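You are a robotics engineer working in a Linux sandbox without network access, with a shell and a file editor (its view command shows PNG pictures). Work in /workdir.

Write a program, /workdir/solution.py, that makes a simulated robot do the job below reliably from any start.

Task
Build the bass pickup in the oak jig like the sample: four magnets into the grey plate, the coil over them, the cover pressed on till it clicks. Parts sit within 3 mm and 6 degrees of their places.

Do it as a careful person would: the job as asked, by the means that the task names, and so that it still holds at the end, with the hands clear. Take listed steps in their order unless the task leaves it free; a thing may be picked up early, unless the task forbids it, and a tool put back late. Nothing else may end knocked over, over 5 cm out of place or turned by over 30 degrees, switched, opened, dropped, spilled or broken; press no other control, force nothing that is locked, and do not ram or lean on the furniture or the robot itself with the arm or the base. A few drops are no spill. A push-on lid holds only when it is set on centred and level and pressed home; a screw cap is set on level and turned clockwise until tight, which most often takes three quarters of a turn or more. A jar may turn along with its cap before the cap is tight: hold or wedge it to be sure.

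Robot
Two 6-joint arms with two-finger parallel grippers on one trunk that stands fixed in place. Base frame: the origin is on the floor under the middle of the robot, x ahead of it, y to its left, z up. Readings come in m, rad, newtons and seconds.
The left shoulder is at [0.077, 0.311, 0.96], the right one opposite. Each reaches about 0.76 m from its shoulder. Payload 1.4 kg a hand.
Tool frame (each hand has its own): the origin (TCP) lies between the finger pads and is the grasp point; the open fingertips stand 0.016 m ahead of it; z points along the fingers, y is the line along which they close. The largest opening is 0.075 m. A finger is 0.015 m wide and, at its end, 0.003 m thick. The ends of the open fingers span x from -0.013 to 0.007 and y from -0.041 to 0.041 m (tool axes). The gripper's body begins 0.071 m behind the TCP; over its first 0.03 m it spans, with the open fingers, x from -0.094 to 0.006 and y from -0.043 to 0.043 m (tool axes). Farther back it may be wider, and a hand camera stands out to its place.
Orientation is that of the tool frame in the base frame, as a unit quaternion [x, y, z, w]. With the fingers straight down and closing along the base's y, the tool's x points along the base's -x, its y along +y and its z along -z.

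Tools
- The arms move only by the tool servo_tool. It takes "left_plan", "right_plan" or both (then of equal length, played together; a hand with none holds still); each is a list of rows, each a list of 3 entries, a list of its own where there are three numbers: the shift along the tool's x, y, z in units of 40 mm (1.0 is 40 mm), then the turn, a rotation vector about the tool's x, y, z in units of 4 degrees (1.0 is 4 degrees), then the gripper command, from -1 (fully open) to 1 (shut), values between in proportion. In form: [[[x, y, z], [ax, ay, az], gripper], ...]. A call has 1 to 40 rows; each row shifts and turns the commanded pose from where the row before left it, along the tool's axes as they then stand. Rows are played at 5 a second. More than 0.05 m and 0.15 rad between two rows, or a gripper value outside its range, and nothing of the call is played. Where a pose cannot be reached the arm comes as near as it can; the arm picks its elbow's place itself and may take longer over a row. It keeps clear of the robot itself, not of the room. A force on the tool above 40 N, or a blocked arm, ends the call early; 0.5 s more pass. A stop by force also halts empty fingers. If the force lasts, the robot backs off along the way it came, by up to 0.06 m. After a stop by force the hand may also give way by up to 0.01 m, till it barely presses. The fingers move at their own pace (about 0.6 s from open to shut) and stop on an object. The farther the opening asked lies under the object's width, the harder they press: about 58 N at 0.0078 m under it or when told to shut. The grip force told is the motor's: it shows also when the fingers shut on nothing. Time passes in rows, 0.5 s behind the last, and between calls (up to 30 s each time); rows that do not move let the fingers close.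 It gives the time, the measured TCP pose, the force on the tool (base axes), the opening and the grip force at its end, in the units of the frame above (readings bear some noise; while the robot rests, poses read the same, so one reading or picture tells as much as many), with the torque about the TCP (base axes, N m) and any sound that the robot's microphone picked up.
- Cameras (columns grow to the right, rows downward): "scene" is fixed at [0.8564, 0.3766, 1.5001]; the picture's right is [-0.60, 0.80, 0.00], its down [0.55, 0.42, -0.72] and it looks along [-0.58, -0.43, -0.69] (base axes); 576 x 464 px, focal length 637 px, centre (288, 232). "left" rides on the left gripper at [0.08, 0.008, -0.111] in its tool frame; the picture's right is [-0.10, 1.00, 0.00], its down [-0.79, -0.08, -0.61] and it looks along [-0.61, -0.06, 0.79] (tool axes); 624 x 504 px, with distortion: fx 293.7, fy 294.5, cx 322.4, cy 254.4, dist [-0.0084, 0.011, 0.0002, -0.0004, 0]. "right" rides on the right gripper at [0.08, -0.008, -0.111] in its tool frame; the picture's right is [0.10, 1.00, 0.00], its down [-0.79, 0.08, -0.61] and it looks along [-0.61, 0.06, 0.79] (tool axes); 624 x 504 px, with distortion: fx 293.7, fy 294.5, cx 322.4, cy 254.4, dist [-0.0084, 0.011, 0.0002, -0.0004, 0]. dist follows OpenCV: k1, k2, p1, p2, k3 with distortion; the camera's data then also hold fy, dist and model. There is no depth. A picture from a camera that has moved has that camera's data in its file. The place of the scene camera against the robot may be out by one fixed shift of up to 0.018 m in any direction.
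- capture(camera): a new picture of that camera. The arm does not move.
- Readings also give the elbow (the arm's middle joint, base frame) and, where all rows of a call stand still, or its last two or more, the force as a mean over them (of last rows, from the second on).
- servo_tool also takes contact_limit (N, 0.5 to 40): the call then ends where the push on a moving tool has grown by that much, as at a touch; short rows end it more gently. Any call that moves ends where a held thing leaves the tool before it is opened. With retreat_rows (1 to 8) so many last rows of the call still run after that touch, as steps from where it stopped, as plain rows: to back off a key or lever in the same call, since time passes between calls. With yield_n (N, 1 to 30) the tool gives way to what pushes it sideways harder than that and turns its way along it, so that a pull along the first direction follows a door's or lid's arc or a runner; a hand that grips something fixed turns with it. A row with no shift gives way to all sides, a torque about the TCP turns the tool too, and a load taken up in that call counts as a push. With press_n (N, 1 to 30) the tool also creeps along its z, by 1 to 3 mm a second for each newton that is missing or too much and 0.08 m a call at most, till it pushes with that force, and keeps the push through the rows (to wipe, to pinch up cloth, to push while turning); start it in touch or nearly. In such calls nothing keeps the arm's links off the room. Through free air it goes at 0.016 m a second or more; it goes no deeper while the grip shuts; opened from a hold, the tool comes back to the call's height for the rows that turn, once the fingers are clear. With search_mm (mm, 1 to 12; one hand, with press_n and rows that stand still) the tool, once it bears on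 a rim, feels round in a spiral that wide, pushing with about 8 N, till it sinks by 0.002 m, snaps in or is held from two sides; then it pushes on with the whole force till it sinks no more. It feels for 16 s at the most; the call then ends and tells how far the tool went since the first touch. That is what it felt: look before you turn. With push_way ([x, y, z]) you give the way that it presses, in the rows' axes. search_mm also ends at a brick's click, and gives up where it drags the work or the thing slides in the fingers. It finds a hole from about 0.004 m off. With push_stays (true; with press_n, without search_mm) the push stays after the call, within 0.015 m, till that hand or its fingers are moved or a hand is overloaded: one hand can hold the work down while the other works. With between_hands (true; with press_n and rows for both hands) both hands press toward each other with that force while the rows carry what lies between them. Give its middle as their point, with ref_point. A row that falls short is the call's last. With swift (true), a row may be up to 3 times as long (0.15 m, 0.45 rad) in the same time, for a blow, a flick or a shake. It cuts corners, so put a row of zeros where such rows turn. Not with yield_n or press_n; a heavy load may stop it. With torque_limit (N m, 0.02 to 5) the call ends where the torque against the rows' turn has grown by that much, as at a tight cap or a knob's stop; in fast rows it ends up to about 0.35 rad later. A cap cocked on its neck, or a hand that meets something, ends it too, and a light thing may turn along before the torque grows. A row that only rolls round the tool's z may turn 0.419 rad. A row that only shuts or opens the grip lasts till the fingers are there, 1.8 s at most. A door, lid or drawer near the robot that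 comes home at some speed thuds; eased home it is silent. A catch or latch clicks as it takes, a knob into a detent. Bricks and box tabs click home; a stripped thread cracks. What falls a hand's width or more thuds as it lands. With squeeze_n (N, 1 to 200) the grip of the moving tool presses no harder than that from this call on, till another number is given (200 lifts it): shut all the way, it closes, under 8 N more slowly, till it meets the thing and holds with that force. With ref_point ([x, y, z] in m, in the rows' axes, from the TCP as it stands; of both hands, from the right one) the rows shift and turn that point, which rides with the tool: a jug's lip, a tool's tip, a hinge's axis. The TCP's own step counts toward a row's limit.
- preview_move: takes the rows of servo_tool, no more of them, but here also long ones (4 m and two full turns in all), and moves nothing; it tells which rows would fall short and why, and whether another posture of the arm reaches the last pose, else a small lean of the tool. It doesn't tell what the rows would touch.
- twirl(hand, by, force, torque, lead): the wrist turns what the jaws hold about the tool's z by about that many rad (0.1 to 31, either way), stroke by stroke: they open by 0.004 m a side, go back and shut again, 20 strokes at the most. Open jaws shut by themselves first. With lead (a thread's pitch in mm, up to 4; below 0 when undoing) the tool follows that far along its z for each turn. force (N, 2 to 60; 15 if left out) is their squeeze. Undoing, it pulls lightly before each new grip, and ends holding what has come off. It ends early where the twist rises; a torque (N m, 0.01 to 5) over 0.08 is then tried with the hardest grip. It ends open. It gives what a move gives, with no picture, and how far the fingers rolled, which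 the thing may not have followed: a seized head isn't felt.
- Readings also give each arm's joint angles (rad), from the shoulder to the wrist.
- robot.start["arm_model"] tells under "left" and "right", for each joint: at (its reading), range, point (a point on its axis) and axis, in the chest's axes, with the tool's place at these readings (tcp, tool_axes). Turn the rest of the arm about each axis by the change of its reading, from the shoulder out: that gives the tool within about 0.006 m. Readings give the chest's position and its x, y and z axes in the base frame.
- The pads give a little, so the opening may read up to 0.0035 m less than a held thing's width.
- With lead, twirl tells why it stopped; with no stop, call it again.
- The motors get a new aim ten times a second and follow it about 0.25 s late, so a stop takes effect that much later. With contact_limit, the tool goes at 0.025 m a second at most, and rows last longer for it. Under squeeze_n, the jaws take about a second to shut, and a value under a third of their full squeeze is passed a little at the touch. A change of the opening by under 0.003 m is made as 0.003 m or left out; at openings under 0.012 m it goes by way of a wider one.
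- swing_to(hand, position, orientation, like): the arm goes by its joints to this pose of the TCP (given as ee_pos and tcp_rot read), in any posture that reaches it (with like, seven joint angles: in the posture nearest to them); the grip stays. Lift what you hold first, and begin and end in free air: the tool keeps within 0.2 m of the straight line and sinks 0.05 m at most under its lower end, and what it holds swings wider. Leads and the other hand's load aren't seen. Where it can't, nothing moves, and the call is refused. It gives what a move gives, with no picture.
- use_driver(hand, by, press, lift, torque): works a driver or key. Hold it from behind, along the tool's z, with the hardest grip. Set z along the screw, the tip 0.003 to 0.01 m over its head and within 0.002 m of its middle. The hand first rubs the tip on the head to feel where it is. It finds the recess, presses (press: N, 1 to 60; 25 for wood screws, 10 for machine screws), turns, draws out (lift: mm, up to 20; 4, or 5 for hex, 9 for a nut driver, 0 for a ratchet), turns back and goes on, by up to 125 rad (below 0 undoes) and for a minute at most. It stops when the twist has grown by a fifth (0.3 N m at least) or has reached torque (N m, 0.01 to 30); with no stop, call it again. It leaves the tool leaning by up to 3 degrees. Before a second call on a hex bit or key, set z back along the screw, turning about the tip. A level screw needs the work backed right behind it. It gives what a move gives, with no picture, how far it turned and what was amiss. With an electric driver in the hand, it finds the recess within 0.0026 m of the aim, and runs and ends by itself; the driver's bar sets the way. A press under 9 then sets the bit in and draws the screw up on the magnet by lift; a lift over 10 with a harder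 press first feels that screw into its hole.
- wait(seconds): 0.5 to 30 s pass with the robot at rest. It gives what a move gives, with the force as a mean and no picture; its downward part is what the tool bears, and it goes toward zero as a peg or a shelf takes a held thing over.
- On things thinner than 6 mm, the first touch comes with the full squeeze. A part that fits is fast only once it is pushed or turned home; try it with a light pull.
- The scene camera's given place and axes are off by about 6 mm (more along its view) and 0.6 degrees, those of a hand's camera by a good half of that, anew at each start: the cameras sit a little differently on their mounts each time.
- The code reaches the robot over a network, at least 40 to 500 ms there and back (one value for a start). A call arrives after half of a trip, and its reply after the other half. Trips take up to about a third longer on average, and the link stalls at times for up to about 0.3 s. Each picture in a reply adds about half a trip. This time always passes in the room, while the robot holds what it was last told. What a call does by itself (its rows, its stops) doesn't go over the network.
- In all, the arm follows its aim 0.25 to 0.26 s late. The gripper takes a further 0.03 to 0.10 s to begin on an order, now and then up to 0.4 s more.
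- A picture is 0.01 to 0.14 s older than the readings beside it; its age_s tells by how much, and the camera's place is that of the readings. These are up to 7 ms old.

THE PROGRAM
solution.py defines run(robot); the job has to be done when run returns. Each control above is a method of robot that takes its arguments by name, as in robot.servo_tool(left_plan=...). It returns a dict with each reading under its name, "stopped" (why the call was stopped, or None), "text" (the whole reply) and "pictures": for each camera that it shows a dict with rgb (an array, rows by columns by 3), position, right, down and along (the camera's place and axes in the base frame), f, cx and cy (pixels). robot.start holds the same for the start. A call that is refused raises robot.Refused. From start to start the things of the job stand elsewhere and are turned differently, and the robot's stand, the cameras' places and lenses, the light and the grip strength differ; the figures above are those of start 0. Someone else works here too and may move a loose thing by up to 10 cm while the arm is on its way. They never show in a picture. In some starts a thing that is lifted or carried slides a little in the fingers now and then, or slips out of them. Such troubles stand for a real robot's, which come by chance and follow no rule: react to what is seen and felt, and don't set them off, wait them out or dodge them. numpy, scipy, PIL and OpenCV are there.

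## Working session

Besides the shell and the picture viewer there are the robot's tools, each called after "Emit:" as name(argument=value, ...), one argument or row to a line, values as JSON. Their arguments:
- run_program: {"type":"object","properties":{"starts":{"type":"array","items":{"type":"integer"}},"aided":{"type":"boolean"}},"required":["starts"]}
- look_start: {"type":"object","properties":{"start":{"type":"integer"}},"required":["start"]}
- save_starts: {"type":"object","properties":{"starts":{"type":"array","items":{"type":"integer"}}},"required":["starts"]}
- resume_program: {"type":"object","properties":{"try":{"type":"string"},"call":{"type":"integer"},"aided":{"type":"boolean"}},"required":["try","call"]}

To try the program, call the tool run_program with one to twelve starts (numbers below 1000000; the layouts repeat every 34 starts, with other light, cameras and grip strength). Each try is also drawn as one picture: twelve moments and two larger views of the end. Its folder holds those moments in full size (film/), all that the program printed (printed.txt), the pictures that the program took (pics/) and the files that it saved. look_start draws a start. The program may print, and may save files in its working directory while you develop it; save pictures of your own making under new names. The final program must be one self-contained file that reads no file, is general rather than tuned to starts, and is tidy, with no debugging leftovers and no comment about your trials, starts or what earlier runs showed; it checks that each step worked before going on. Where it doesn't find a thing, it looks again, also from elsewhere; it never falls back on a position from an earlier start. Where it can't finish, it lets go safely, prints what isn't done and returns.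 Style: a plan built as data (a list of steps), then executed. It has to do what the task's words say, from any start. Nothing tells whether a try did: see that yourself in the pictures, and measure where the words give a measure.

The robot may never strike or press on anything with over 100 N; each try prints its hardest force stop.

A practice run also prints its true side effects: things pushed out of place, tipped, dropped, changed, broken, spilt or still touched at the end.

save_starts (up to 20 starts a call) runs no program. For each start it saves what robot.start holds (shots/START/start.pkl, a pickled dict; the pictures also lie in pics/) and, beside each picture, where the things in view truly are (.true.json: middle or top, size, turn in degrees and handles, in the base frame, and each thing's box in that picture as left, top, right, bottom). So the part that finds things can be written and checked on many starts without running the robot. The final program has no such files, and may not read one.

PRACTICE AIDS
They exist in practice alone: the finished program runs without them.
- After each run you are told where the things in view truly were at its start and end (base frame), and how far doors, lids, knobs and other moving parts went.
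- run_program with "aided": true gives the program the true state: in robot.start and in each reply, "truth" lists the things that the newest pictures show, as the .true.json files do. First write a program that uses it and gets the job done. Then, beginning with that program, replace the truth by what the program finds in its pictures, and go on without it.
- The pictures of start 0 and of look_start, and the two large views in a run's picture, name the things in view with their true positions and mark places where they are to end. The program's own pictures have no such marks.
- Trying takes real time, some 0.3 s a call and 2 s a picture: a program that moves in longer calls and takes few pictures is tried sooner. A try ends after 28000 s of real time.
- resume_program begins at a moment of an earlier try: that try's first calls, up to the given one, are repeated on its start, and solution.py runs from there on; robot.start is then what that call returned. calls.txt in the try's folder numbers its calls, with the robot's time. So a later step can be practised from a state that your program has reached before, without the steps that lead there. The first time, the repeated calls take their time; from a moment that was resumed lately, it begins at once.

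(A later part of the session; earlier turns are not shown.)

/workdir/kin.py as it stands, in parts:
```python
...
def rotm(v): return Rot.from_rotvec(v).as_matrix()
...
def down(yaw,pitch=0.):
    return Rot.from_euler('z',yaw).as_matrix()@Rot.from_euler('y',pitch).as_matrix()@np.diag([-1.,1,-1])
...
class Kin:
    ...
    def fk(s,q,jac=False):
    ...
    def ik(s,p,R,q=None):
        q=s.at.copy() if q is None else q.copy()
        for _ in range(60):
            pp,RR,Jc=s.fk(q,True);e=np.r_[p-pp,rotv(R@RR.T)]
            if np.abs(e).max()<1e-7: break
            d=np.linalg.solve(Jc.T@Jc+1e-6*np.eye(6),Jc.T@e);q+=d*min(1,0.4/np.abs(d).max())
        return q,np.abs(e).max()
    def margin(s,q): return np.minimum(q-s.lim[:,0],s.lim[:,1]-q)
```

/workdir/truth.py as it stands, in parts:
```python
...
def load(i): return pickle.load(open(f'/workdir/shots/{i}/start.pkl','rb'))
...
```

View /workdir/view/b.png

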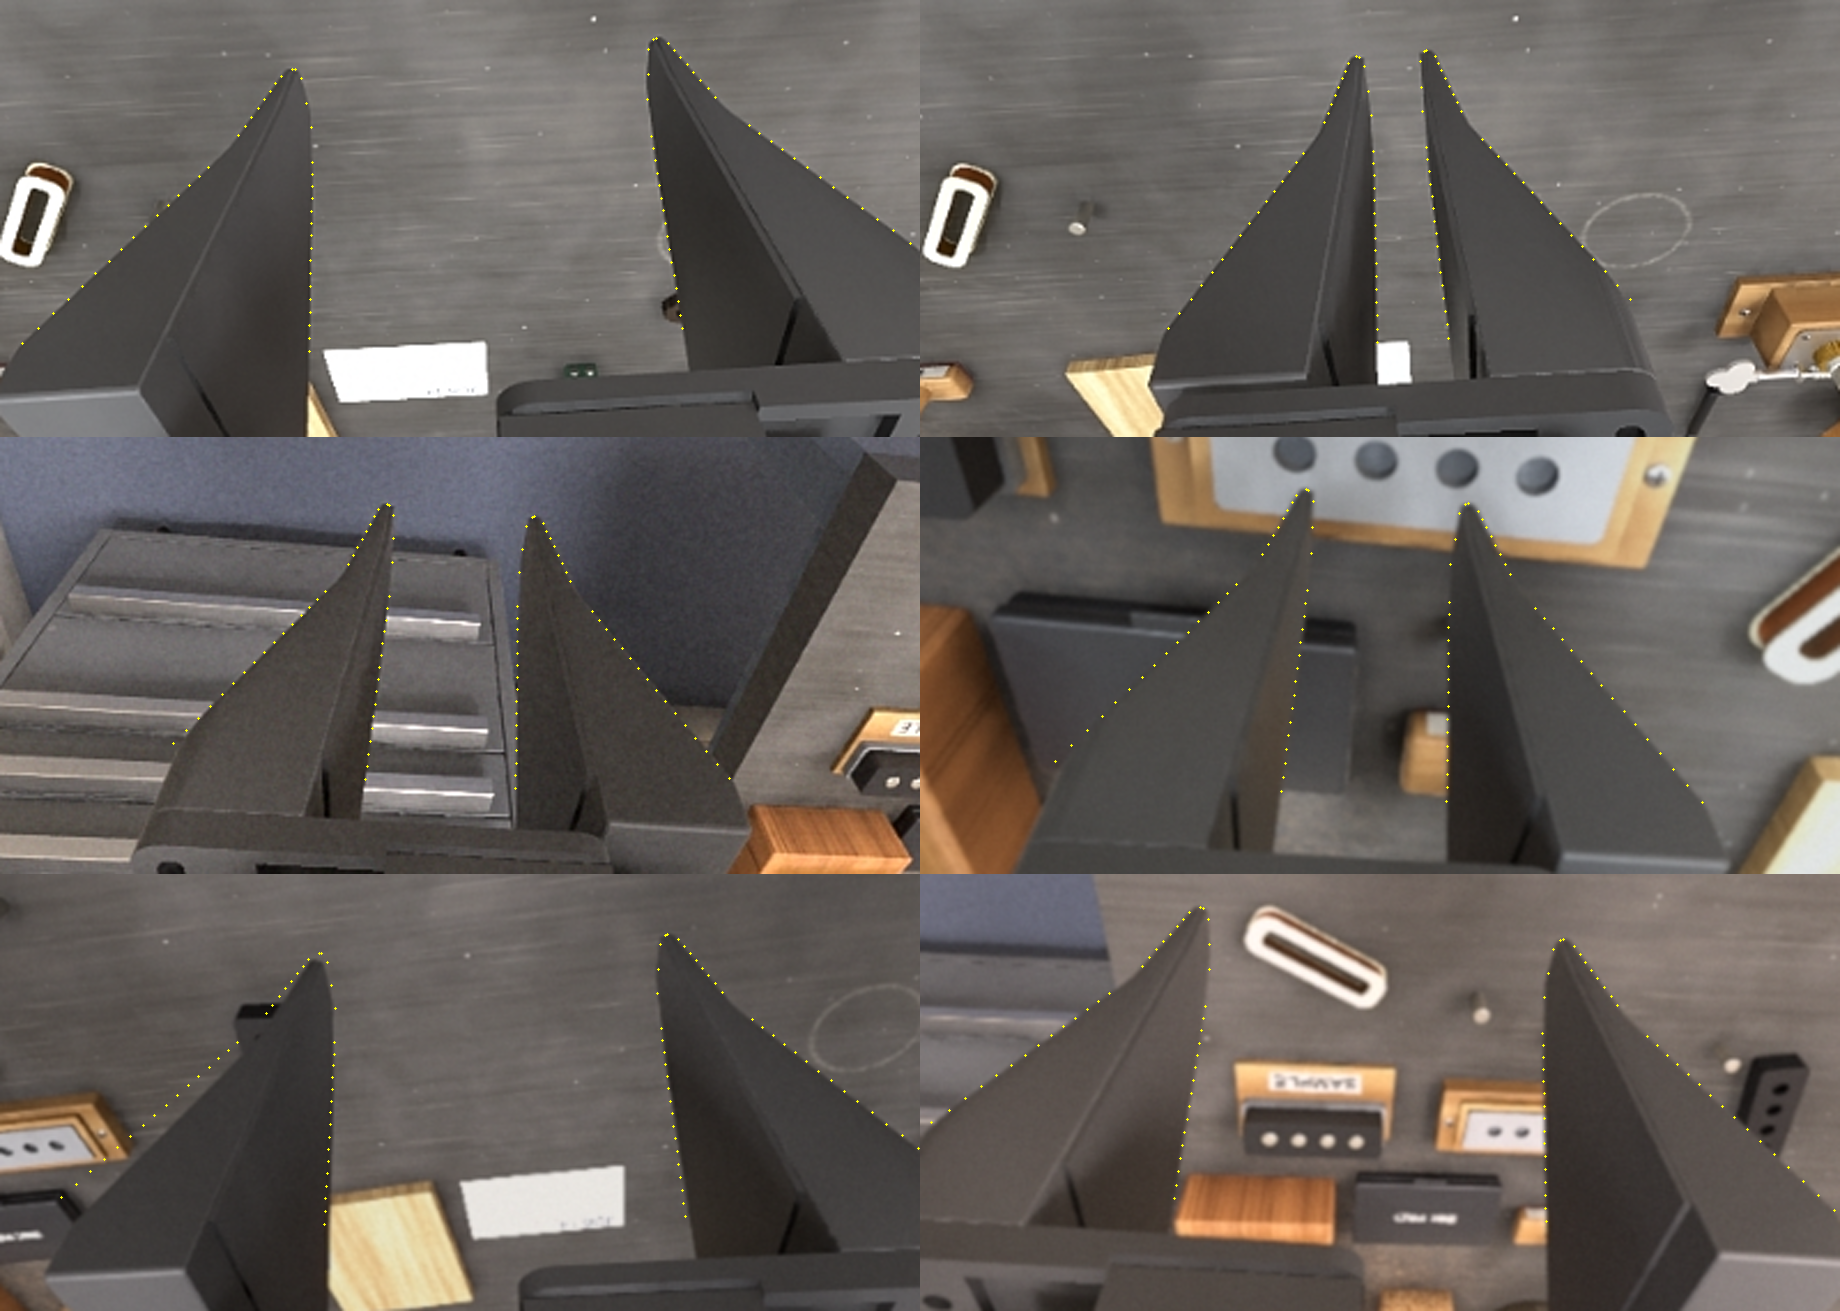

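```bash
cd /workdir; python3 - <<'E'
from kin import *;from truth import *
np.set_printoptions(precision=2,suppress=True,linewidth=220)
s=load(0);K={h:Kin(s,h) for h in('left','right')}
k=K['right'];print(k.fk(np.array([0,0,0,0,np.pi/2,0])))
def ikb(k,p,R):
    q0=k.at.copy();d=p[:2]-k.pt[0,:2];q0[0]=np.arctan2(d[1],d[0])*k.ax[0,2];q0[1:]=[1.,1.3,1.0,1.57,1.2]
    return k.ik(p,R,q0)
for x,y in[(.535,0),(.535,-.05),(.535,-.15),(.585,-.15),(.585,-.1),(.585,-.05)]:
  for z in(.826,.848):
    print(x,y,z,'rows tilt 0,4,8,12; cols lean 10,15,...35: elbow/minmargin')
    for tilt in(0,4,8,12):
        out=[]
        for lean in range(10,36,5):
            R=rotm([0,-np.radians(tilt),0])@down(np.radians(-90))@rotm([0,np.radians(lean),0])
            q,e=ikb(k,np.array([x,y,z])-R@[0,0,.014],R);m=k.margin(q)
            out.append('%.2f/%5.2f(%d)'%(q[2],m.min(),m.argmin()+1) if e<1e-4 else '      -      ')
        print('   ',*out)
E
```

```text
(array([ 0.06, -0.3 ,  1.71]), array([[ 1., -0.,  0.],
       [ 0.,  1.,  0.],
       [-0., -0.,  1.]]))
0.535 0 0.826 rows tilt 0,4,8,12; cols lean 10,15,...35: elbow/minmargin
    0.49/ 0.04(6) 0.70/ 0.06(6) 0.84/ 0.07(6) 0.94/ 0.09(6) 1.03/ 0.09(6) 1.10/ 0.10(6)
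    0.79/ 0.03(6) 0.91/ 0.05(6) 1.01/ 0.07(6) 1.09/ 0.08(6) 1.16/ 0.09(6) 1.21/ 0.10(6)
    0.98/ 0.03(6) 1.07/ 0.05(6) 1.15/ 0.07(6) 1.21/ 0.08(6) 1.27/ 0.09(6) 1.31/ 0.10(6)
    1.13/ 0.03(6) 1.20/ 0.05(6) 1.27/ 0.07(6) 1.32/ 0.08(6) 1.37/ 0.10(6) 1.41/ 0.10(6)
0.535 0 0.848 rows tilt 0,4,8,12; cols lean 10,15,...35: elbow/minmargin
          -       0.61/ 0.06(6) 0.78/ 0.07(6) 0.89/ 0.09(6) 0.99/ 0.09(6) 1.07/ 0.10(6)
    0.71/ 0.03(6) 0.85/ 0.05(6) 0.96/ 0.07(6) 1.05/ 0.08(6) 1.12/ 0.09(6) 1.18/ 0.10(6)
    0.92/ 0.03(6) 1.02/ 0.05(6) 1.11/ 0.07(6) 1.18/ 0.08(6) 1.24/ 0.09(6) 1.29/ 0.10(6)
    1.08/ 0.03(6) 1.16/ 0.05(6) 1.23/ 0.07(6) 1.29/ 0.08(6) 1.34/ 0.10(6) 1.38/ 0.10(6)
0.535 -0.05 0.826 rows tilt 0,4,8,12; cols lean 10,15,...35: elbow/minmargin
    0.82/ 0.13(6) 0.92/ 0.15(6) 1.01/ 0.17(6) 1.07/ 0.19(6) 1.13/ 0.20(6) 1.18/ 0.21(6)
    1.01/ 0.12(6) 1.09/ 0.15(6) 1.15/ 0.17(6) 1.20/ 0.18(6) 1.25/ 0.20(6) 1.29/ 0.21(6)
    1.16/ 0.12(6) 1.22/ 0.14(6) 1.28/ 0.16(6) 1.32/ 0.18(6) 1.36/ 0.20(6) 1.39/ 0.21(6)
    1.29/ 0.12(6) 1.34/ 0.14(6) 1.39/ 0.16(6) 1.43/ 0.18(6) 1.46/ 0.20(6) 1.48/ 0.21(6)
0.535 -0.05 0.848 rows tilt 0,4,8,12; cols lean 10,15,...35: elbow/minmargin
    0.75/ 0.13(6) 0.86/ 0.15(6) 0.96/ 0.17(6) 1.03/ 0.19(6) 1.09/ 0.20(6) 1.15/ 0.21(6)
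    0.95/ 0.12(6) 1.04/ 0.15(6) 1.11/ 0.17(6) 1.17/ 0.18(6) 1.22/ 0.20(6) 1.26/ 0.21(6)
    1.11/ 0.12(6) 1.18/ 0.14(6) 1.24/ 0.16(6) 1.29/ 0.18(6) 1.33/ 0.20(6) 1.36/ 0.21(6)
    1.24/ 0.12(6) 1.30/ 0.14(6) 1.35/ 0.16(6) 1.39/ 0.18(6) 1.43/ 0.20(6) 1.45/ 0.21(6)
0.535 -0.15 0.826 rows tilt 0,4,8,12; cols lean 10,15,...35: elbow/minmargin
    1.07/ 0.33(6) 1.11/ 0.36(6) 1.14/ 0.38(6) 1.17/ 0.41(6) 1.18/ 0.44(6) 1.20/ 0.46(6)
    1.22/ 0.33(6) 1.25/ 0.35(6) 1.27/ 0.38(6) 1.29/ 0.41(6) 1.30/ 0.44(6) 1.31/ 0.46(6)
    1.35/ 0.32(6) 1.37/ 0.35(6) 1.39/ 0.38(6) 1.40/ 0.41(6) 1.41/ 0.43(6) 1.41/ 0.46(6)
    1.47/ 0.32(6) 1.49/ 0.35(6) 1.50/ 0.38(6) 1.51/ 0.41(6) 1.51/ 0.43(6) 1.50/ 0.46(6)
0.535 -0.15 0.848 rows tilt 0,4,8,12; cols lean 10,15,...35: elbow/minmargin
    1.02/ 0.33(6) 1.06/ 0.36(6) 1.10/ 0.38(6) 1.13/ 0.41(6) 1.15/ 0.44(6) 1.17/ 0.46(6)
    1.17/ 0.33(6) 1.21/ 0.35(6) 1.23/ 0.38(6) 1.25/ 0.41(6) 1.27/ 0.44(6) 1.28/ 0.46(6)
    1.31/ 0.32(6) 1.33/ 0.35(6) 1.35/ 0.38(6) 1.37/ 0.41(6) 1.38/ 0.43(6) 1.38/ 0.46(6)
    1.43/ 0.32(6) 1.45/ 0.35(6) 1.47/ 0.38(6) 1.47/ 0.41(6) 1.48/ 0.43(6) 1.47/ 0.46(6)
0.585 -0.15 0.826 rows tilt 0,4,8,12; cols lean 10,15,...35: elbow/minmargin
          -             -       0.44/ 0.16(4) 0.52/ 0.21(4) 0.57/ 0.25(4) 0.60/ 0.28(4)
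    0.68/ 0.31(4) 0.74/ 0.35(4) 0.78/ 0.39(6) 0.80/ 0.42(6) 0.82/ 0.44(6) 0.82/ 0.46(4)
    0.92/ 0.34(6) 0.95/ 0.37(6) 0.97/ 0.39(6) 0.99/ 0.42(6) 0.99/ 0.44(6) 0.99/ 0.46(6)
    1.09/ 0.34(6) 1.11/ 0.36(6) 1.13/ 0.39(6) 1.13/ 0.42(6) 1.13/ 0.44(6) 1.12/ 0.46(6)
0.585 -0.15 0.848 rows tilt 0,4,8,12; cols lean 10,15,...35: elbow/minmargin
          -             -             -       0.36/ 0.09(4) 0.47/ 0.16(4) 0.52/ 0.20(4)
    0.57/ 0.21(4) 0.65/ 0.27(4) 0.70/ 0.31(4) 0.74/ 0.35(4) 0.76/ 0.38(4) 0.78/ 0.40(4)
    0.85/ 0.34(6) 0.89/ 0.37(6) 0.92/ 0.39(6) 0.94/ 0.42(6) 0.95/ 0.44(6) 0.95/ 0.46(6)
    1.04/ 0.34(6) 1.07/ 0.36(6) 1.09/ 0.39(6) 1.10/ 0.42(6) 1.10/ 0.44(6) 1.09/ 0.46(6)
0.585 -0.1 0.826 rows tilt 0,4,8,12; cols lean 10,15,...35: elbow/minmargin
          -             -             -       0.45/ 0.22(4) 0.56/ 0.30(4) 0.63/ 0.35(6)
    0.49/ 0.23(4) 0.62/ 0.27(6) 0.71/ 0.29(6) 0.77/ 0.31(6) 0.81/ 0.33(6) 0.84/ 0.35(6)
    0.81/ 0.24(6) 0.87/ 0.27(6) 0.92/ 0.29(6) 0.96/ 0.31(6) 0.98/ 0.33(6) 1.00/ 0.35(6)
    1.00/ 0.24(6) 1.05/ 0.27(6) 1.08/ 0.29(6) 1.11/ 0.31(6) 1.12/ 0.33(6) 1.13/ 0.35(6)
0.585 -0.1 0.848 rows tilt 0,4,8,12; cols lean 10,15,...35: elbow/minmargin
          -             -             -             -       0.45/ 0.20(4) 0.56/ 0.28(4)
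          -       0.51/ 0.22(4) 0.62/ 0.29(6) 0.70/ 0.31(6) 0.76/ 0.33(6) 0.80/ 0.35(6)
    0.73/ 0.24(6) 0.81/ 0.27(6) 0.87/ 0.29(6) 0.91/ 0.31(6) 0.94/ 0.33(6) 0.97/ 0.35(6)
    0.95/ 0.24(6) 1.00/ 0.27(6) 1.04/ 0.29(6) 1.07/ 0.31(6) 1.09/ 0.33(6) 1.10/ 0.35(6)
0.585 -0.05 0.826 rows tilt 0,4,8,12; cols lean 10,15,...35: elbow/minmargin
          -             -             -             -       0.39/ 0.23(6) 0.55/ 0.24(6)
          -             -       0.52/ 0.20(6) 0.65/ 0.21(6) 0.73/ 0.23(6) 0.79/ 0.24(6)
    0.58/ 0.15(6) 0.71/ 0.18(6) 0.80/ 0.19(6) 0.87/ 0.21(6) 0.92/ 0.23(6) 0.96/ 0.24(6)
    0.85/ 0.15(6) 0.93/ 0.17(6) 0.99/ 0.19(6) 1.03/ 0.21(6) 1.07/ 0.23(6) 1.09/ 0.24(6)
0.585 -0.05 0.848 rows tilt 0,4,8,12; cols lean 10,15,...35: elbow/minmargin
          -             -             -             -             -       0.46/ 0.24(6)
          -             -       0.32/ 0.19(4) 0.56/ 0.21(6) 0.67/ 0.23(6) 0.75/ 0.24(6)
    0.43/ 0.15(6) 0.62/ 0.18(6) 0.74/ 0.19(6) 0.82/ 0.21(6) 0.88/ 0.23(6) 0.92/ 0.24(6)
    0.78/ 0.15(6) 0.87/ 0.17(6) 0.94/ 0.19(6) 0.99/ 0.21(6) 1.03/ 0.23(6) 1.06/ 0.24(6)
```

```bash
cd /workdir; ls; cat kin.py; cat devlib.py; cat vis0.py; cat truth.py; cat sheet.py
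```

```text
cal1.pkl
cal1.py
cal2.pkl
cal2.py
cal3.py
cal4.py
devlib.py
exp2.py
exp3.py
exp4.py
exp5.py
fing.pkl
fing1.py
kin.py
pics
runs
sheet.py
shots
solution.py
start0
truth.py
view
vis0.py
import numpy as np
from scipy.spatial.transform import Rotation as Rot
def rotm(v): return Rot.from_rotvec(v).as_matrix()
def rotv(R): return Rot.from_matrix(R).as_rotvec()
def down(yaw,pitch=0.):
    return Rot.from_euler('z',yaw).as_matrix()@Rot.from_euler('y',pitch).as_matrix()@np.diag([-1.,1,-1])
J=[0,1,3,4,5,6]
class Kin:
    def __init__(s,start,h):
        m=start['arm_model'][h];o=np.array(start['chest position'])
        s.at=np.array(m['at'])[J];s.lim=np.array(m['range'])[J];s.pt=np.array(m['point'])[J]+o
        s.ax=np.array(m['axis'])[J];s.ax/=np.linalg.norm(s.ax,axis=1)[:,None]
        s.p0=np.array(m['tcp'])+o;s.R0=Rot.from_matrix(np.array(m['tool_axes']).T).as_matrix()
    def fk(s,q,jac=False):
        R=np.eye(3);t=np.zeros(3);A=[];P=[]
        for a,p,d in zip(s.ax,s.pt,q-s.at):
            A.append(R@a);P.append(R@p+t)
            Rj=rotm(a*d);t=t+R@(p-Rj@p);R=R@Rj
        p=R@s.p0+t;Rt=R@s.R0
        if not jac: return p,Rt
        A=np.array(A);P=np.array(P)
        return p,Rt,np.vstack([np.cross(A,p-P).T,A.T])
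    def ik(s,p,R,q=None):
        q=s.at.copy() if q is None else q.copy()
        for _ in range(60):
            pp,RR,Jc=s.fk(q,True);e=np.r_[p-pp,rotv(R@RR.T)]
            if np.abs(e).max()<1e-7: break
            d=np.linalg.solve(Jc.T@Jc+1e-6*np.eye(6),Jc.T@e);q+=d*min(1,0.4/np.abs(d).max())
        return q,np.abs(e).max()
    def margin(s,q): return np.minimum(q-s.lim[:,0],s.lim[:,1]-q)
import pickle, cv2
np.set_printoptions(precision=4,suppress=True,linewidth=200)
LOG=[];MOV=[]
def say(*a): print(*a,file=open('say.txt','a'))
class Arm:
    def __init__(s,robot,h,start=None):
        s.r=robot;s.h=h;s.k=Kin(start or robot.start,h);s.take(robot.start);s.cp=s.p.copy();s.cR=s.R.copy();s.g=-1.
        s.cq=s.k.ik(s.cp,s.cR,s.q)[0]
    def take(s,r):
        s.last=r;s.p=np.array(r[s.h+'_ee_pos']);s.R=Rot.from_quat(r[s.h+'_tcp_rot']).as_matrix();s.q=np.array(r[s.h+'_joint angles'])[J]
    def ikq(s,p,R):
        k=s.k;q0=k.at.copy();d=p[:2]-k.pt[0,:2];q0[0]=np.arctan2(d[1],d[0])*k.ax[0,2];q0[1:]=[1.0,1.5,.8,1.57,0]
        q,e=k.ik(p,R,q0);q[5]=(q[5]+np.pi)%(2*np.pi)-np.pi
        if e>1e-4 or k.margin(q).min()<0.01: print('UNREACH',p,q,e);return None
        return q
    def play(s,poses,g=None,hold=0,**kw):
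        if g is not None: s.g=g
        rows=[]
        for p,R in poses:
            rows.append([(s.cR.T@(p-s.cp)/0.04).tolist(),(np.degrees(rotv(s.cR.T@R))/4).tolist(),s.g]);s.cp,s.cR=p.copy(),R.copy()
        rows+=[[[0,0,0],[0,0,0],s.g]]*hold
        for i in range(0,len(rows),40):
            r=s.r.servo_tool(**{s.h+'_plan':rows[i:i+40]},**kw)
        s.take(r);s.cq=s.k.ik(s.cp,s.cR,s.cq)[0]
        extra=[k+str(v) for k,v in r.items() if k not in ('text','truth','pictures','stopped','time') and not k.startswith(('left_','right_','chest')) and 'allow a turn' not in k]
        say('t %.1f'%r['time'],'cmd',s.cp,'err',np.round((s.p-s.cp)*1000,1),'dq',np.round((s.q-s.cq)*1000).astype(int),'F',r[s.h+'_force'],'op',r[s.h+'_opening'],r[s.h+'_gripper_force'],r['stopped'] or '',*extra)
        MOV.append((s.h,s.cq.copy(),s.cp.copy(),s.cR.copy(),{k:v for k,v in r.items() if k not in('pictures',)}))
        return r
    def goq(s,q,**kw):
        if q is None: return
        n=1
        while True:
            ps=[s.k.fk(s.cq+(q-s.cq)*t) for t in np.linspace(0,1,n+1)]
            if all(np.linalg.norm(a[0]-b[0])<0.035 and np.linalg.norm(rotv(a[1].T@b[1]))<0.13 for a,b in zip(ps,ps[1:])): break
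            n+=1
        s.cq=q.copy()
        return s.play(ps[1:],**kw)
    def go(s,p,R,**kw): return s.goq(s.ikq(np.array(p,float),R),**kw)
    def line(s,p,R=None,step=0.02,**kw):
        R=s.cR if R is None else R;p=np.array(p,float);rv=rotv(s.cR.T@R)
        n=int(max(1,np.ceil(np.linalg.norm(p-s.cp)/step),np.ceil(np.linalg.norm(rv)/0.1)))
        return s.play([(s.cp+(p-s.cp)*t,s.cR@rotm(rv*t)) for t in np.arange(1,n+1)/n],**kw)
    def snap(s,name,cam=None):
        r=s.r.capture(camera=cam or s.h);LOG.append((name,s.h,s.last,r));return r
def ori(yaw,lean=0): return down(np.radians(yaw))@rotm([0,np.radians(lean),0])
def save(robot): pickle.dump((robot.start,LOG,MOV),open('log.pkl','wb'))
import numpy as np, cv2
from kin import *
class Cam:
    def __init__(s,pic):
        s.rgb=pic['rgb'].astype(np.float32);s.t=np.array(pic['position'],float)
        s.R=Rot.from_matrix(np.array([pic['right'],pic['down'],pic['along']]).T).as_matrix()
        s.f=np.array([pic['f'],pic.get('fy',pic['f'])]);s.c=np.array([pic['cx'],pic['cy']]);s.d=np.array(pic.get('dist',np.zeros(5)))
        r,g,b=cv2.split(s.rgb);s.ch={'grey':(r+g+b)/3,'warm':r-b,'blue':b}
    def proj(s,P,R=None,t=None):
        Q=(P-(s.t if t is None else t))@(s.R if R is None else R);z=np.maximum(Q[...,2],1e-3);x=Q[...,0]/z;y=Q[...,1]/z
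        k1,k2,p1,p2,k3=s.d;r2=np.minimum(x*x+y*y,4);k=1+r2*(k1+r2*(k2+r2*k3))
        return np.stack([x*k+2*p1*x*y+p2*(r2+2*x*x),y*k+p1*(r2+2*y*y)+2*p2*x*y],-1)*s.f+s.c
    def rays(s,uv):
        K=np.array([[s.f[0],0,s.c[0]],[0,s.f[1],s.c[1]],[0,0,1]])
        n=cv2.undistortPoints(np.asarray(uv,float).reshape(-1,1,2),K,s.d).reshape(-1,2)
        return np.c_[n,np.ones(len(n))]@s.R.T
    def onz(s,uv,z):
        d=s.rays(uv);return s.t+d*((z-s.t[2])/d[:,2])[:,None]
    def top(s,img,c,half,res,R=np.eye(3)):
        u=np.arange(-half[0],half[0]+res/2,res);v=np.arange(-half[1],half[1]+res/2,res)
        U,V=np.meshgrid(u,v);P=c+U[...,None]*R[:,0]+V[...,None]*R[:,1]
        m=s.proj(P).astype(np.float32)
        return cv2.remap(img,m[...,0],m[...,1],cv2.INTER_CUBIC),m
def rrect(a,b,r,z,step=.002,c=(0,0),n=None):
    P=[];T=[]
    nx,ny,nr=n or (int(round(2*(a-r)/step)),int(round(2*(b-r)/step)),int(round(np.pi/2*r/step*1.5)))
    for k in range(4):
        Rz=rotm([0,0,k*np.pi/2]);A,B,m=(a,b,ny) if k%2==0 else (b,a,nx)
        for t in (np.arange(m)+.5)/max(m,1)*2-1: P.append(Rz@[A,t*(B-r),0]);T.append(Rz@[0,1,0])
        for t in (np.arange(nr)+.5)/max(nr,1)*np.pi/2: P.append(Rz@[A-r+r*np.cos(t),B-r+r*np.sin(t),0]);T.append(Rz@[-np.sin(t),np.cos(t),0])
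    return np.array(P)+[c[0],c[1],z],np.array(T)
def circ(r,z,c,n=20):
    t=(np.arange(n)+.5)/n*2*np.pi
    return np.c_[c[0]+r*np.cos(t),c[1]+r*np.sin(t),np.full(n,z)],np.c_[-np.sin(t),np.cos(t),0*t]
def search(img,uv,n,pol,reach,sig=None):
    k=np.arange(-reach-1.5,reach+1.51,.5);tn=np.c_[-n[:,1],n[:,0]]
    pr=0
    for o in(-1,0,1):
        m=(uv[:,None]+o*tn[:,None]+k[None,:,None]*n[:,None]).astype(np.float32)
        pr=pr+cv2.remap(img,m[...,0],m[...,1],cv2.INTER_CUBIC,borderMode=cv2.BORDER_REPLICATE)/3
    g=(pr[:,4:]+pr[:,3:-1]-pr[:,1:-3]-pr[:,:-4])/3*pol;kk=k[2:-2]
    sc=g[:,1:-1]*np.exp(-.5*(kk[1:-1]/(sig or reach))**2)*((g[:,1:-1]>=g[:,:-2])&(g[:,1:-1]>=g[:,2:]))
    i=sc.argmax(1)+1;r=np.arange(len(i));a,b,c=g[r,i-1],g[r,i],g[r,i+1]
    off=kk[i]+.5*np.clip(.5*(a-c)/np.minimum(a-2*b+c,-1e-6),-1,1)
    return off,np.where(sc.max(1)>0,b,0)
def gripmask(cam,h,op=.075):
    m=np.zeros(cam.rgb.shape[:2],np.uint8)
    Rc=Rot.from_matrix(np.array({'left':[[-.1,1,0],[-.79,-.08,-.61],[-.61,-.06,.79]],'right':[[.1,1,0],[-.79,.08,-.61],[-.61,.06,.79]]}[h]).T).as_matrix();tc=np.array([.08,.008 if h=='left' else -.008,-.111])
    for sg in(1,-1):
        V=np.array([[.001,0,.016],[.001,.003,.016],[-.009,0,.016],[-.009,.003,.016],[.007,0,-.06],[.007,.03,-.05],[.007,.04,-.066],[-.06,0,-.06],[-.06,.03,-.06]])+[0,op/2,0]
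        cv2.fillConvexPoly(m,cv2.convexHull(np.round(cam.proj(V*[1,sg,1],Rc,tc)).astype(np.int32)),1)
    m[365:]=1
    return cv2.dilate(m,np.ones((15,15),np.uint8))
import pickle,numpy as np,json
def load(i): return pickle.load(open(f'/workdir/shots/{i}/start.pkl','rb'))
def truth(i):
    T={}
    for c in ['scene','left','right']:
        for t in json.load(open(f'/workdir/shots/{i}/pics/000_{c}.true.json'))['things']:
            T.setdefault((t['name'],tuple(t['centre'])),t)
    return list(T.values())
import pickle,sys,cv2,numpy as np
def sheet(ims,names,out,cols=3,k=1.0):
    T=[]
    for im,n in zip(ims,names):
        im=cv2.resize(np.ascontiguousarray(im[:,:,::-1]),None,fx=k,fy=k,interpolation=cv2.INTER_CUBIC if k>1 else cv2.INTER_AREA);cv2.putText(im,str(n),(5,20),0,0.6,(0,0,255),2);T.append(im)
    H=max(t.shape[0] for t in T);W=max(t.shape[1] for t in T);rows=-(-len(T)//cols)
    S=np.zeros((rows*H,cols*W,3),np.uint8)
    for i,t in enumerate(T): S[i//cols*H:i//cols*H+t.shape[0],i%cols*W:i%cols*W+t.shape[1]]=t
    cv2.imwrite(out,S)
```

```bash
cd /workdir; cat cal1.py; cat fing1.py; ls runs; ls shots/0 shots/0/pics
```

```text
from vis0 import *
import pickle
from scipy.optimize import least_squares
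np.set_printoptions(precision=3,suppress=True,linewidth=200)
G0=dict(pitch=.019,hr=.0052,pa=.048,pb=.017,pr=.003,ba=.065,bb=.028,bt=-.007,bz=-.021,pz=0.)
def model(G):
    M=[]
    for i in range(4): M.append((*circ(G['hr'],0,((i-1.5)*G['pitch'],0)),'grey',1,0))
    M.append((*rrect(G['pa'],G['pb'],G['pr'],G['pz'],n=(30,10,0)),'blue',-1,1))
    M.append((*rrect(G['ba'],G['bb'],.003,G['bt'],n=(30,12,0)),'warm',-1,2))
    M.append((*rrect(G['ba'],G['bb'],.003,G['bz'],n=(30,12,0)),'warm',-1,3))
    return M
RJ=rotm([0,0,np.pi/2])
def measure(cam,mask,R,t,G,reach):
    out=[];i0=0
    for P,T,ch,pol,cl in model(G):
        N=np.c_[T[:,1],-T[:,0],0*T[:,0]]
        uv=cam.proj(P,R,t);d=cam.proj(P+T*1e-4,R,t)-uv;n=np.c_[d[:,1],-d[:,0]];n/=np.linalg.norm(n,axis=1)[:,None]
        n*=np.sign(((cam.proj(P+N*1e-4,R,t)-uv)*n).sum(1))[:,None]
        ok=(uv>4).all(1)&(uv<[619,499]).all(1);ii=np.clip(np.round(uv).astype(int),0,[623,503]);ok&=mask[ii[:,1],ii[:,0]]==0
        face=((t-P)*N).sum(1)>0
        if cl==2: ok&=~face
        if cl==3: ok&=face
        off,st=search(cam.ch[ch],uv,n,pol,min(reach,4) if cl==0 else reach);ok&=st>5
        out.append((np.flatnonzero(ok)+i0,(uv+off[:,None]*n)[ok],n[ok],np.full(ok.sum(),cl)));i0+=len(P)
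    return [np.concatenate(x) for x in zip(*out)]
def pts(G): return np.vstack([m[0] for m in model(G)])
def fit(cam,mask,R,t,G):
    P=pts(G)
    for reach in(8,5,3,2,2):
        idx,uv,n,cl=measure(cam,mask,R,t,G,reach)
        if len(idx)<60: return None
        def f(x):
            D=rotm(x[:3]);return np.r_[((cam.proj(P[idx],D@R,D@t+x[3:6])-uv)*n).sum(1)+x[6+np.minimum(cl,2)],x[6:]*10,x[:3]*3]
        s=least_squares(f,np.zeros(9),loss='cauchy',f_scale=reach/6,x_scale=[.01]*3+[.001]*3+[.3]*3);D=rotm(s.x[:3]);R,t=D@R,D@t+s.x[3:6]
    return R,t,(idx,uv,n,cl),np.median(np.abs(s.fun)),s.x[6:]
def coarse(cam,mask,c):
    R=RJ.T@cam.R;t=RJ.T@(cam.t-c);best=None
    cam2=Cam.__new__(Cam);cam2.__dict__=dict(cam.__dict__);cam2.R,cam2.t=R,t
    w=np.clip(cam.ch['warm']/(cam.ch['grey']+20),0,.6);b=cam.ch['blue']/255
    W,m=cam2.top(w,np.zeros(3),(.11,.07),.001);B,_=cam2.top(b,np.zeros(3),(.11,.07),.001);V,_=cam2.top(1-mask.astype(np.float32),np.zeros(3),(.11,.07),.001)
    for sc in(.88,.92,.96,1,1.04,1.08,1.12):
      for a in range(-10,11,2):
        U,Vv=np.meshgrid(np.arange(-70,71),np.arange(-40,41));ca,sa=np.cos(np.radians(a)),np.sin(np.radians(a));u=abs(U*ca+Vv*sa)/sc;v=abs(-U*sa+Vv*ca)/sc
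        inner=(u<48)&(v<17);ring=(u<55)&(v<22)&~inner;hole=(np.hypot(np.minimum(abs(u-9.5),abs(u-28.5)),v)<5)
        k1=(ring/ring.sum()-inner/inner.sum()).astype(np.float32);k2=((inner&~hole)/(inner&~hole).sum()-.5*hole/hole.sum()-.5*ring/ring.sum()).astype(np.float32)
        S=cv2.matchTemplate(W,k1,cv2.TM_CCORR)+cv2.matchTemplate(B,k2,cv2.TM_CCORR);j=np.unravel_index(S.argmax(),S.shape)
        if best is None or S[j]>best[0]: best=(S[j],sc,a,j[1]-40,j[0]-30)
    s,sc,a,du,dv=best;D=rotm([0,0,-np.radians(a)])
    return D@R,D@(t-np.array([du,dv,0])*.001)/sc,s
if __name__=='__main__':
    V=[]
    for run,c in(('007_start4',[.435,-.05,.821]),('007_start29',[.485,.05,.821])):
        st,L,M=pickle.load(open(f'runs/{run}/log.pkl','rb'))
        for n,h,r,cp in L:
            cam=Cam(cp['pictures'][h]);mask=gripmask(cam,h);R,t,s=coarse(cam,mask,np.array(c));o=fit(cam,mask,R,t,G0)
            if o is None: continue
            V.append(dict(run=run,c=np.array(c),n=n,h=h,r=r,pic=cp['pictures'][h],R=o[0],t=o[1],m=o[2],e=o[3],s=s))
    print(np.array([v['e'] for v in V]))
    pickle.dump(V,open('cal1.pkl','wb'))
from vis0 import *;from truth import *;from sheet import sheet
from scipy.optimize import least_squares
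np.set_printoptions(precision=2,suppress=True,linewidth=200)
def mounted(pic,r,h):
    c=Cam(pic);Rt=Rot.from_quat(r[h+'_tcp_rot']).as_matrix();return Rt.T@c.R,Rt.T@(c.t-r[h+'_ee_pos'])
MM={}
for h in('left','right'):
    m=[mounted(load(i)['pictures'][h],load(i),h) for i in range(34)]
    MM[h]=(Rot.from_matrix([x[0] for x in m]).mean().as_matrix(),np.mean([x[1] for x in m],0));print(h,MM[h][0].T.round(4).tolist(),(MM[h][1]*1000),np.std([x[1] for x in m],0)*1000)
st,L,M=pickle.load(open('runs/008_start29/log.pkl','rb'))
c=Cam(L[0][3]['pictures']['left']);R,t=MM['left']
def tri(a,b):
    return least_squares(lambda p:np.r_[c.proj((p+[0,.0375,0])*[1,-1,1],R,t)-a,c.proj((p+[0,.006,0])*[1,-1,1],R,t)-b],np.zeros(3)).x
X=np.array([tri((245,220.6),(308,215)),tri((219,256),(292.6,249.1)),tri((128.7,340),(225.7,337)),tri((249.5,220.4),(312.3,214.8)),tri((254.8,237),(315.5,231)),tri((254,360),(318,355))])
print(X*1000)
SEG=[(0,1,8,1),(1,2,16,1),(3,0,2,1),(4,3,3,1),(5,4,16,1)]
def model(X,op):
    P=[];T=[]
    for sg in(1,-1):
        for a,b,n,_ in SEG:
            for s in(np.linspace(.12,.88,n) if n>2 else (.4,.6)): P.append((X[a]+(X[b]-X[a])*s+[0,op/2,0])*[1,sg,1]);T.append((X[b]-X[a])*[1,sg,1]*sg)
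    return np.array(P),np.array(T)
G={}
for i in range(34):
    s=load(i)
    for h in MM: G[(i,h)]=[(Cam(s['pictures'][h]),s[h+'_opening'])]
for n,h,r,cp in L[:14]:
    if n!='f0': G[(29,h)].append((Cam(cp['pictures'][h]),r[h+'_opening']))
st4,L4,_=pickle.load(open('runs/004_start4/log.pkl','rb'))
for n,h,r,cp in L4:
    if r[h+'_opening']>.005: G[(4,h)].append((Cam(cp['pictures'][h]),r[h+'_opening']))
E_={k:np.zeros(7) for k in G}
def pose(h,x): return MM[h][0]@rotm(x[:3]),MM[h][1]+x[3:6]
def meas(k,reach):
    out=[]
    for c,op in G[k]:
        P,T=model(X,op);R,t=pose(k[1],E_[k]);uv=c.proj(P,R,t);d=c.proj(P+T*1e-3,R,t)-uv;n=np.c_[d[:,1],-d[:,0]];n/=np.linalg.norm(n,axis=1)[:,None]
        off,s=search(c.ch['blue'],uv,n,1,reach);ok=s>2.5
        out.append((c,op,ok,uv+off[:,None]*n,n))
    return out
def res(k,ms,x,X):
    R,t=pose(k[1],x)
    return np.concatenate([(((c.proj(model(X,op)[0],R,t)-uv)*n).sum(1)+x[6])[ok] for c,op,ok,uv,n in ms]+[x*[60,60,60,130,130,130,2]])
for it,reach in enumerate((12,10,6,4,3,2,2,2)):
    H=0;b=0;es=[]
    for k in G:
        ms=meas(k,reach);s=least_squares(lambda x:res(k,ms,x,X),E_[k],loss='cauchy',f_scale=reach/5,x_scale=[.01]*3+[.001]*3+[.3]) if it<2 else None
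        if s is not None: E_[k]=s.x
        x=np.r_[E_[k],X.ravel()];f=lambda x:res(k,ms,x[:7],x[7:].reshape(-1,3));r=f(x);Jm=np.array([(f(x+e*1e-6)-r)/1e-6 for e in np.eye(len(x))]).T
        w=1/np.sqrt(1+(r/(reach/5))**2);w[-7:]=1;Jm*=w[:,None];r=r*w;A,B=Jm[:,:7],Jm[:,7:];Pj=B-A@np.linalg.lstsq(A,B,rcond=None)[0];H=H+Pj.T@Pj;b=b+Pj.T@r;es.append((k,A,B,r))
    d=-np.linalg.solve(H+np.eye(18)*300**2,b)*(it>0);X=X+d.reshape(-1,3)
    for k,A,B,r in es: E_[k]=E_[k]-np.linalg.lstsq(A,r+B@d,rcond=None)[0]
    print(reach,np.median([np.median(abs(e[3])) for e in es]),(X*1000).ravel())
for h in MM:
    e=np.array([E_[(i,h)] for i in range(34)]);print(h,e.mean(0)*1000,e.std(0)*1000)
print({k:(E_[k]*1000) for k in E_ if k[0] in(4,29)})
pickle.dump((X,E_,MM),open('fing.pkl','wb'))
ims=[]
for k,j in(((29,'left'),1),((29,'left'),6),((29,'right'),4),((4,'right'),5),((7,'left'),0),((12,'right'),0)):
    c,op=G[k][j];im=cv2.resize(c.rgb.astype(np.uint8)[190:380,120:520],None,fx=2.3,fy=2.3,interpolation=cv2.INTER_CUBIC)
    for p in (c.proj(model(X,op)[0],*pose(k[1],E_[k]))-[120,190]+.5)*2.3: cv2.circle(im,(int(p[0]),int(p[1])),1,(255,255,0),-1)
    ims.append(im)
sheet(ims,['']*6,'view/b.png',2)
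003_start0
004_start4
005_start20
006_start4
007_start29
007_start4
008_start29
shots/0:
pics
start.pkl

shots/0/pics:
000_left.json
000_left.png
000_left.true.json
000_right.json
000_right.png
000_right.true.json
000_scene.json
000_scene.png
000_scene.true.json
```

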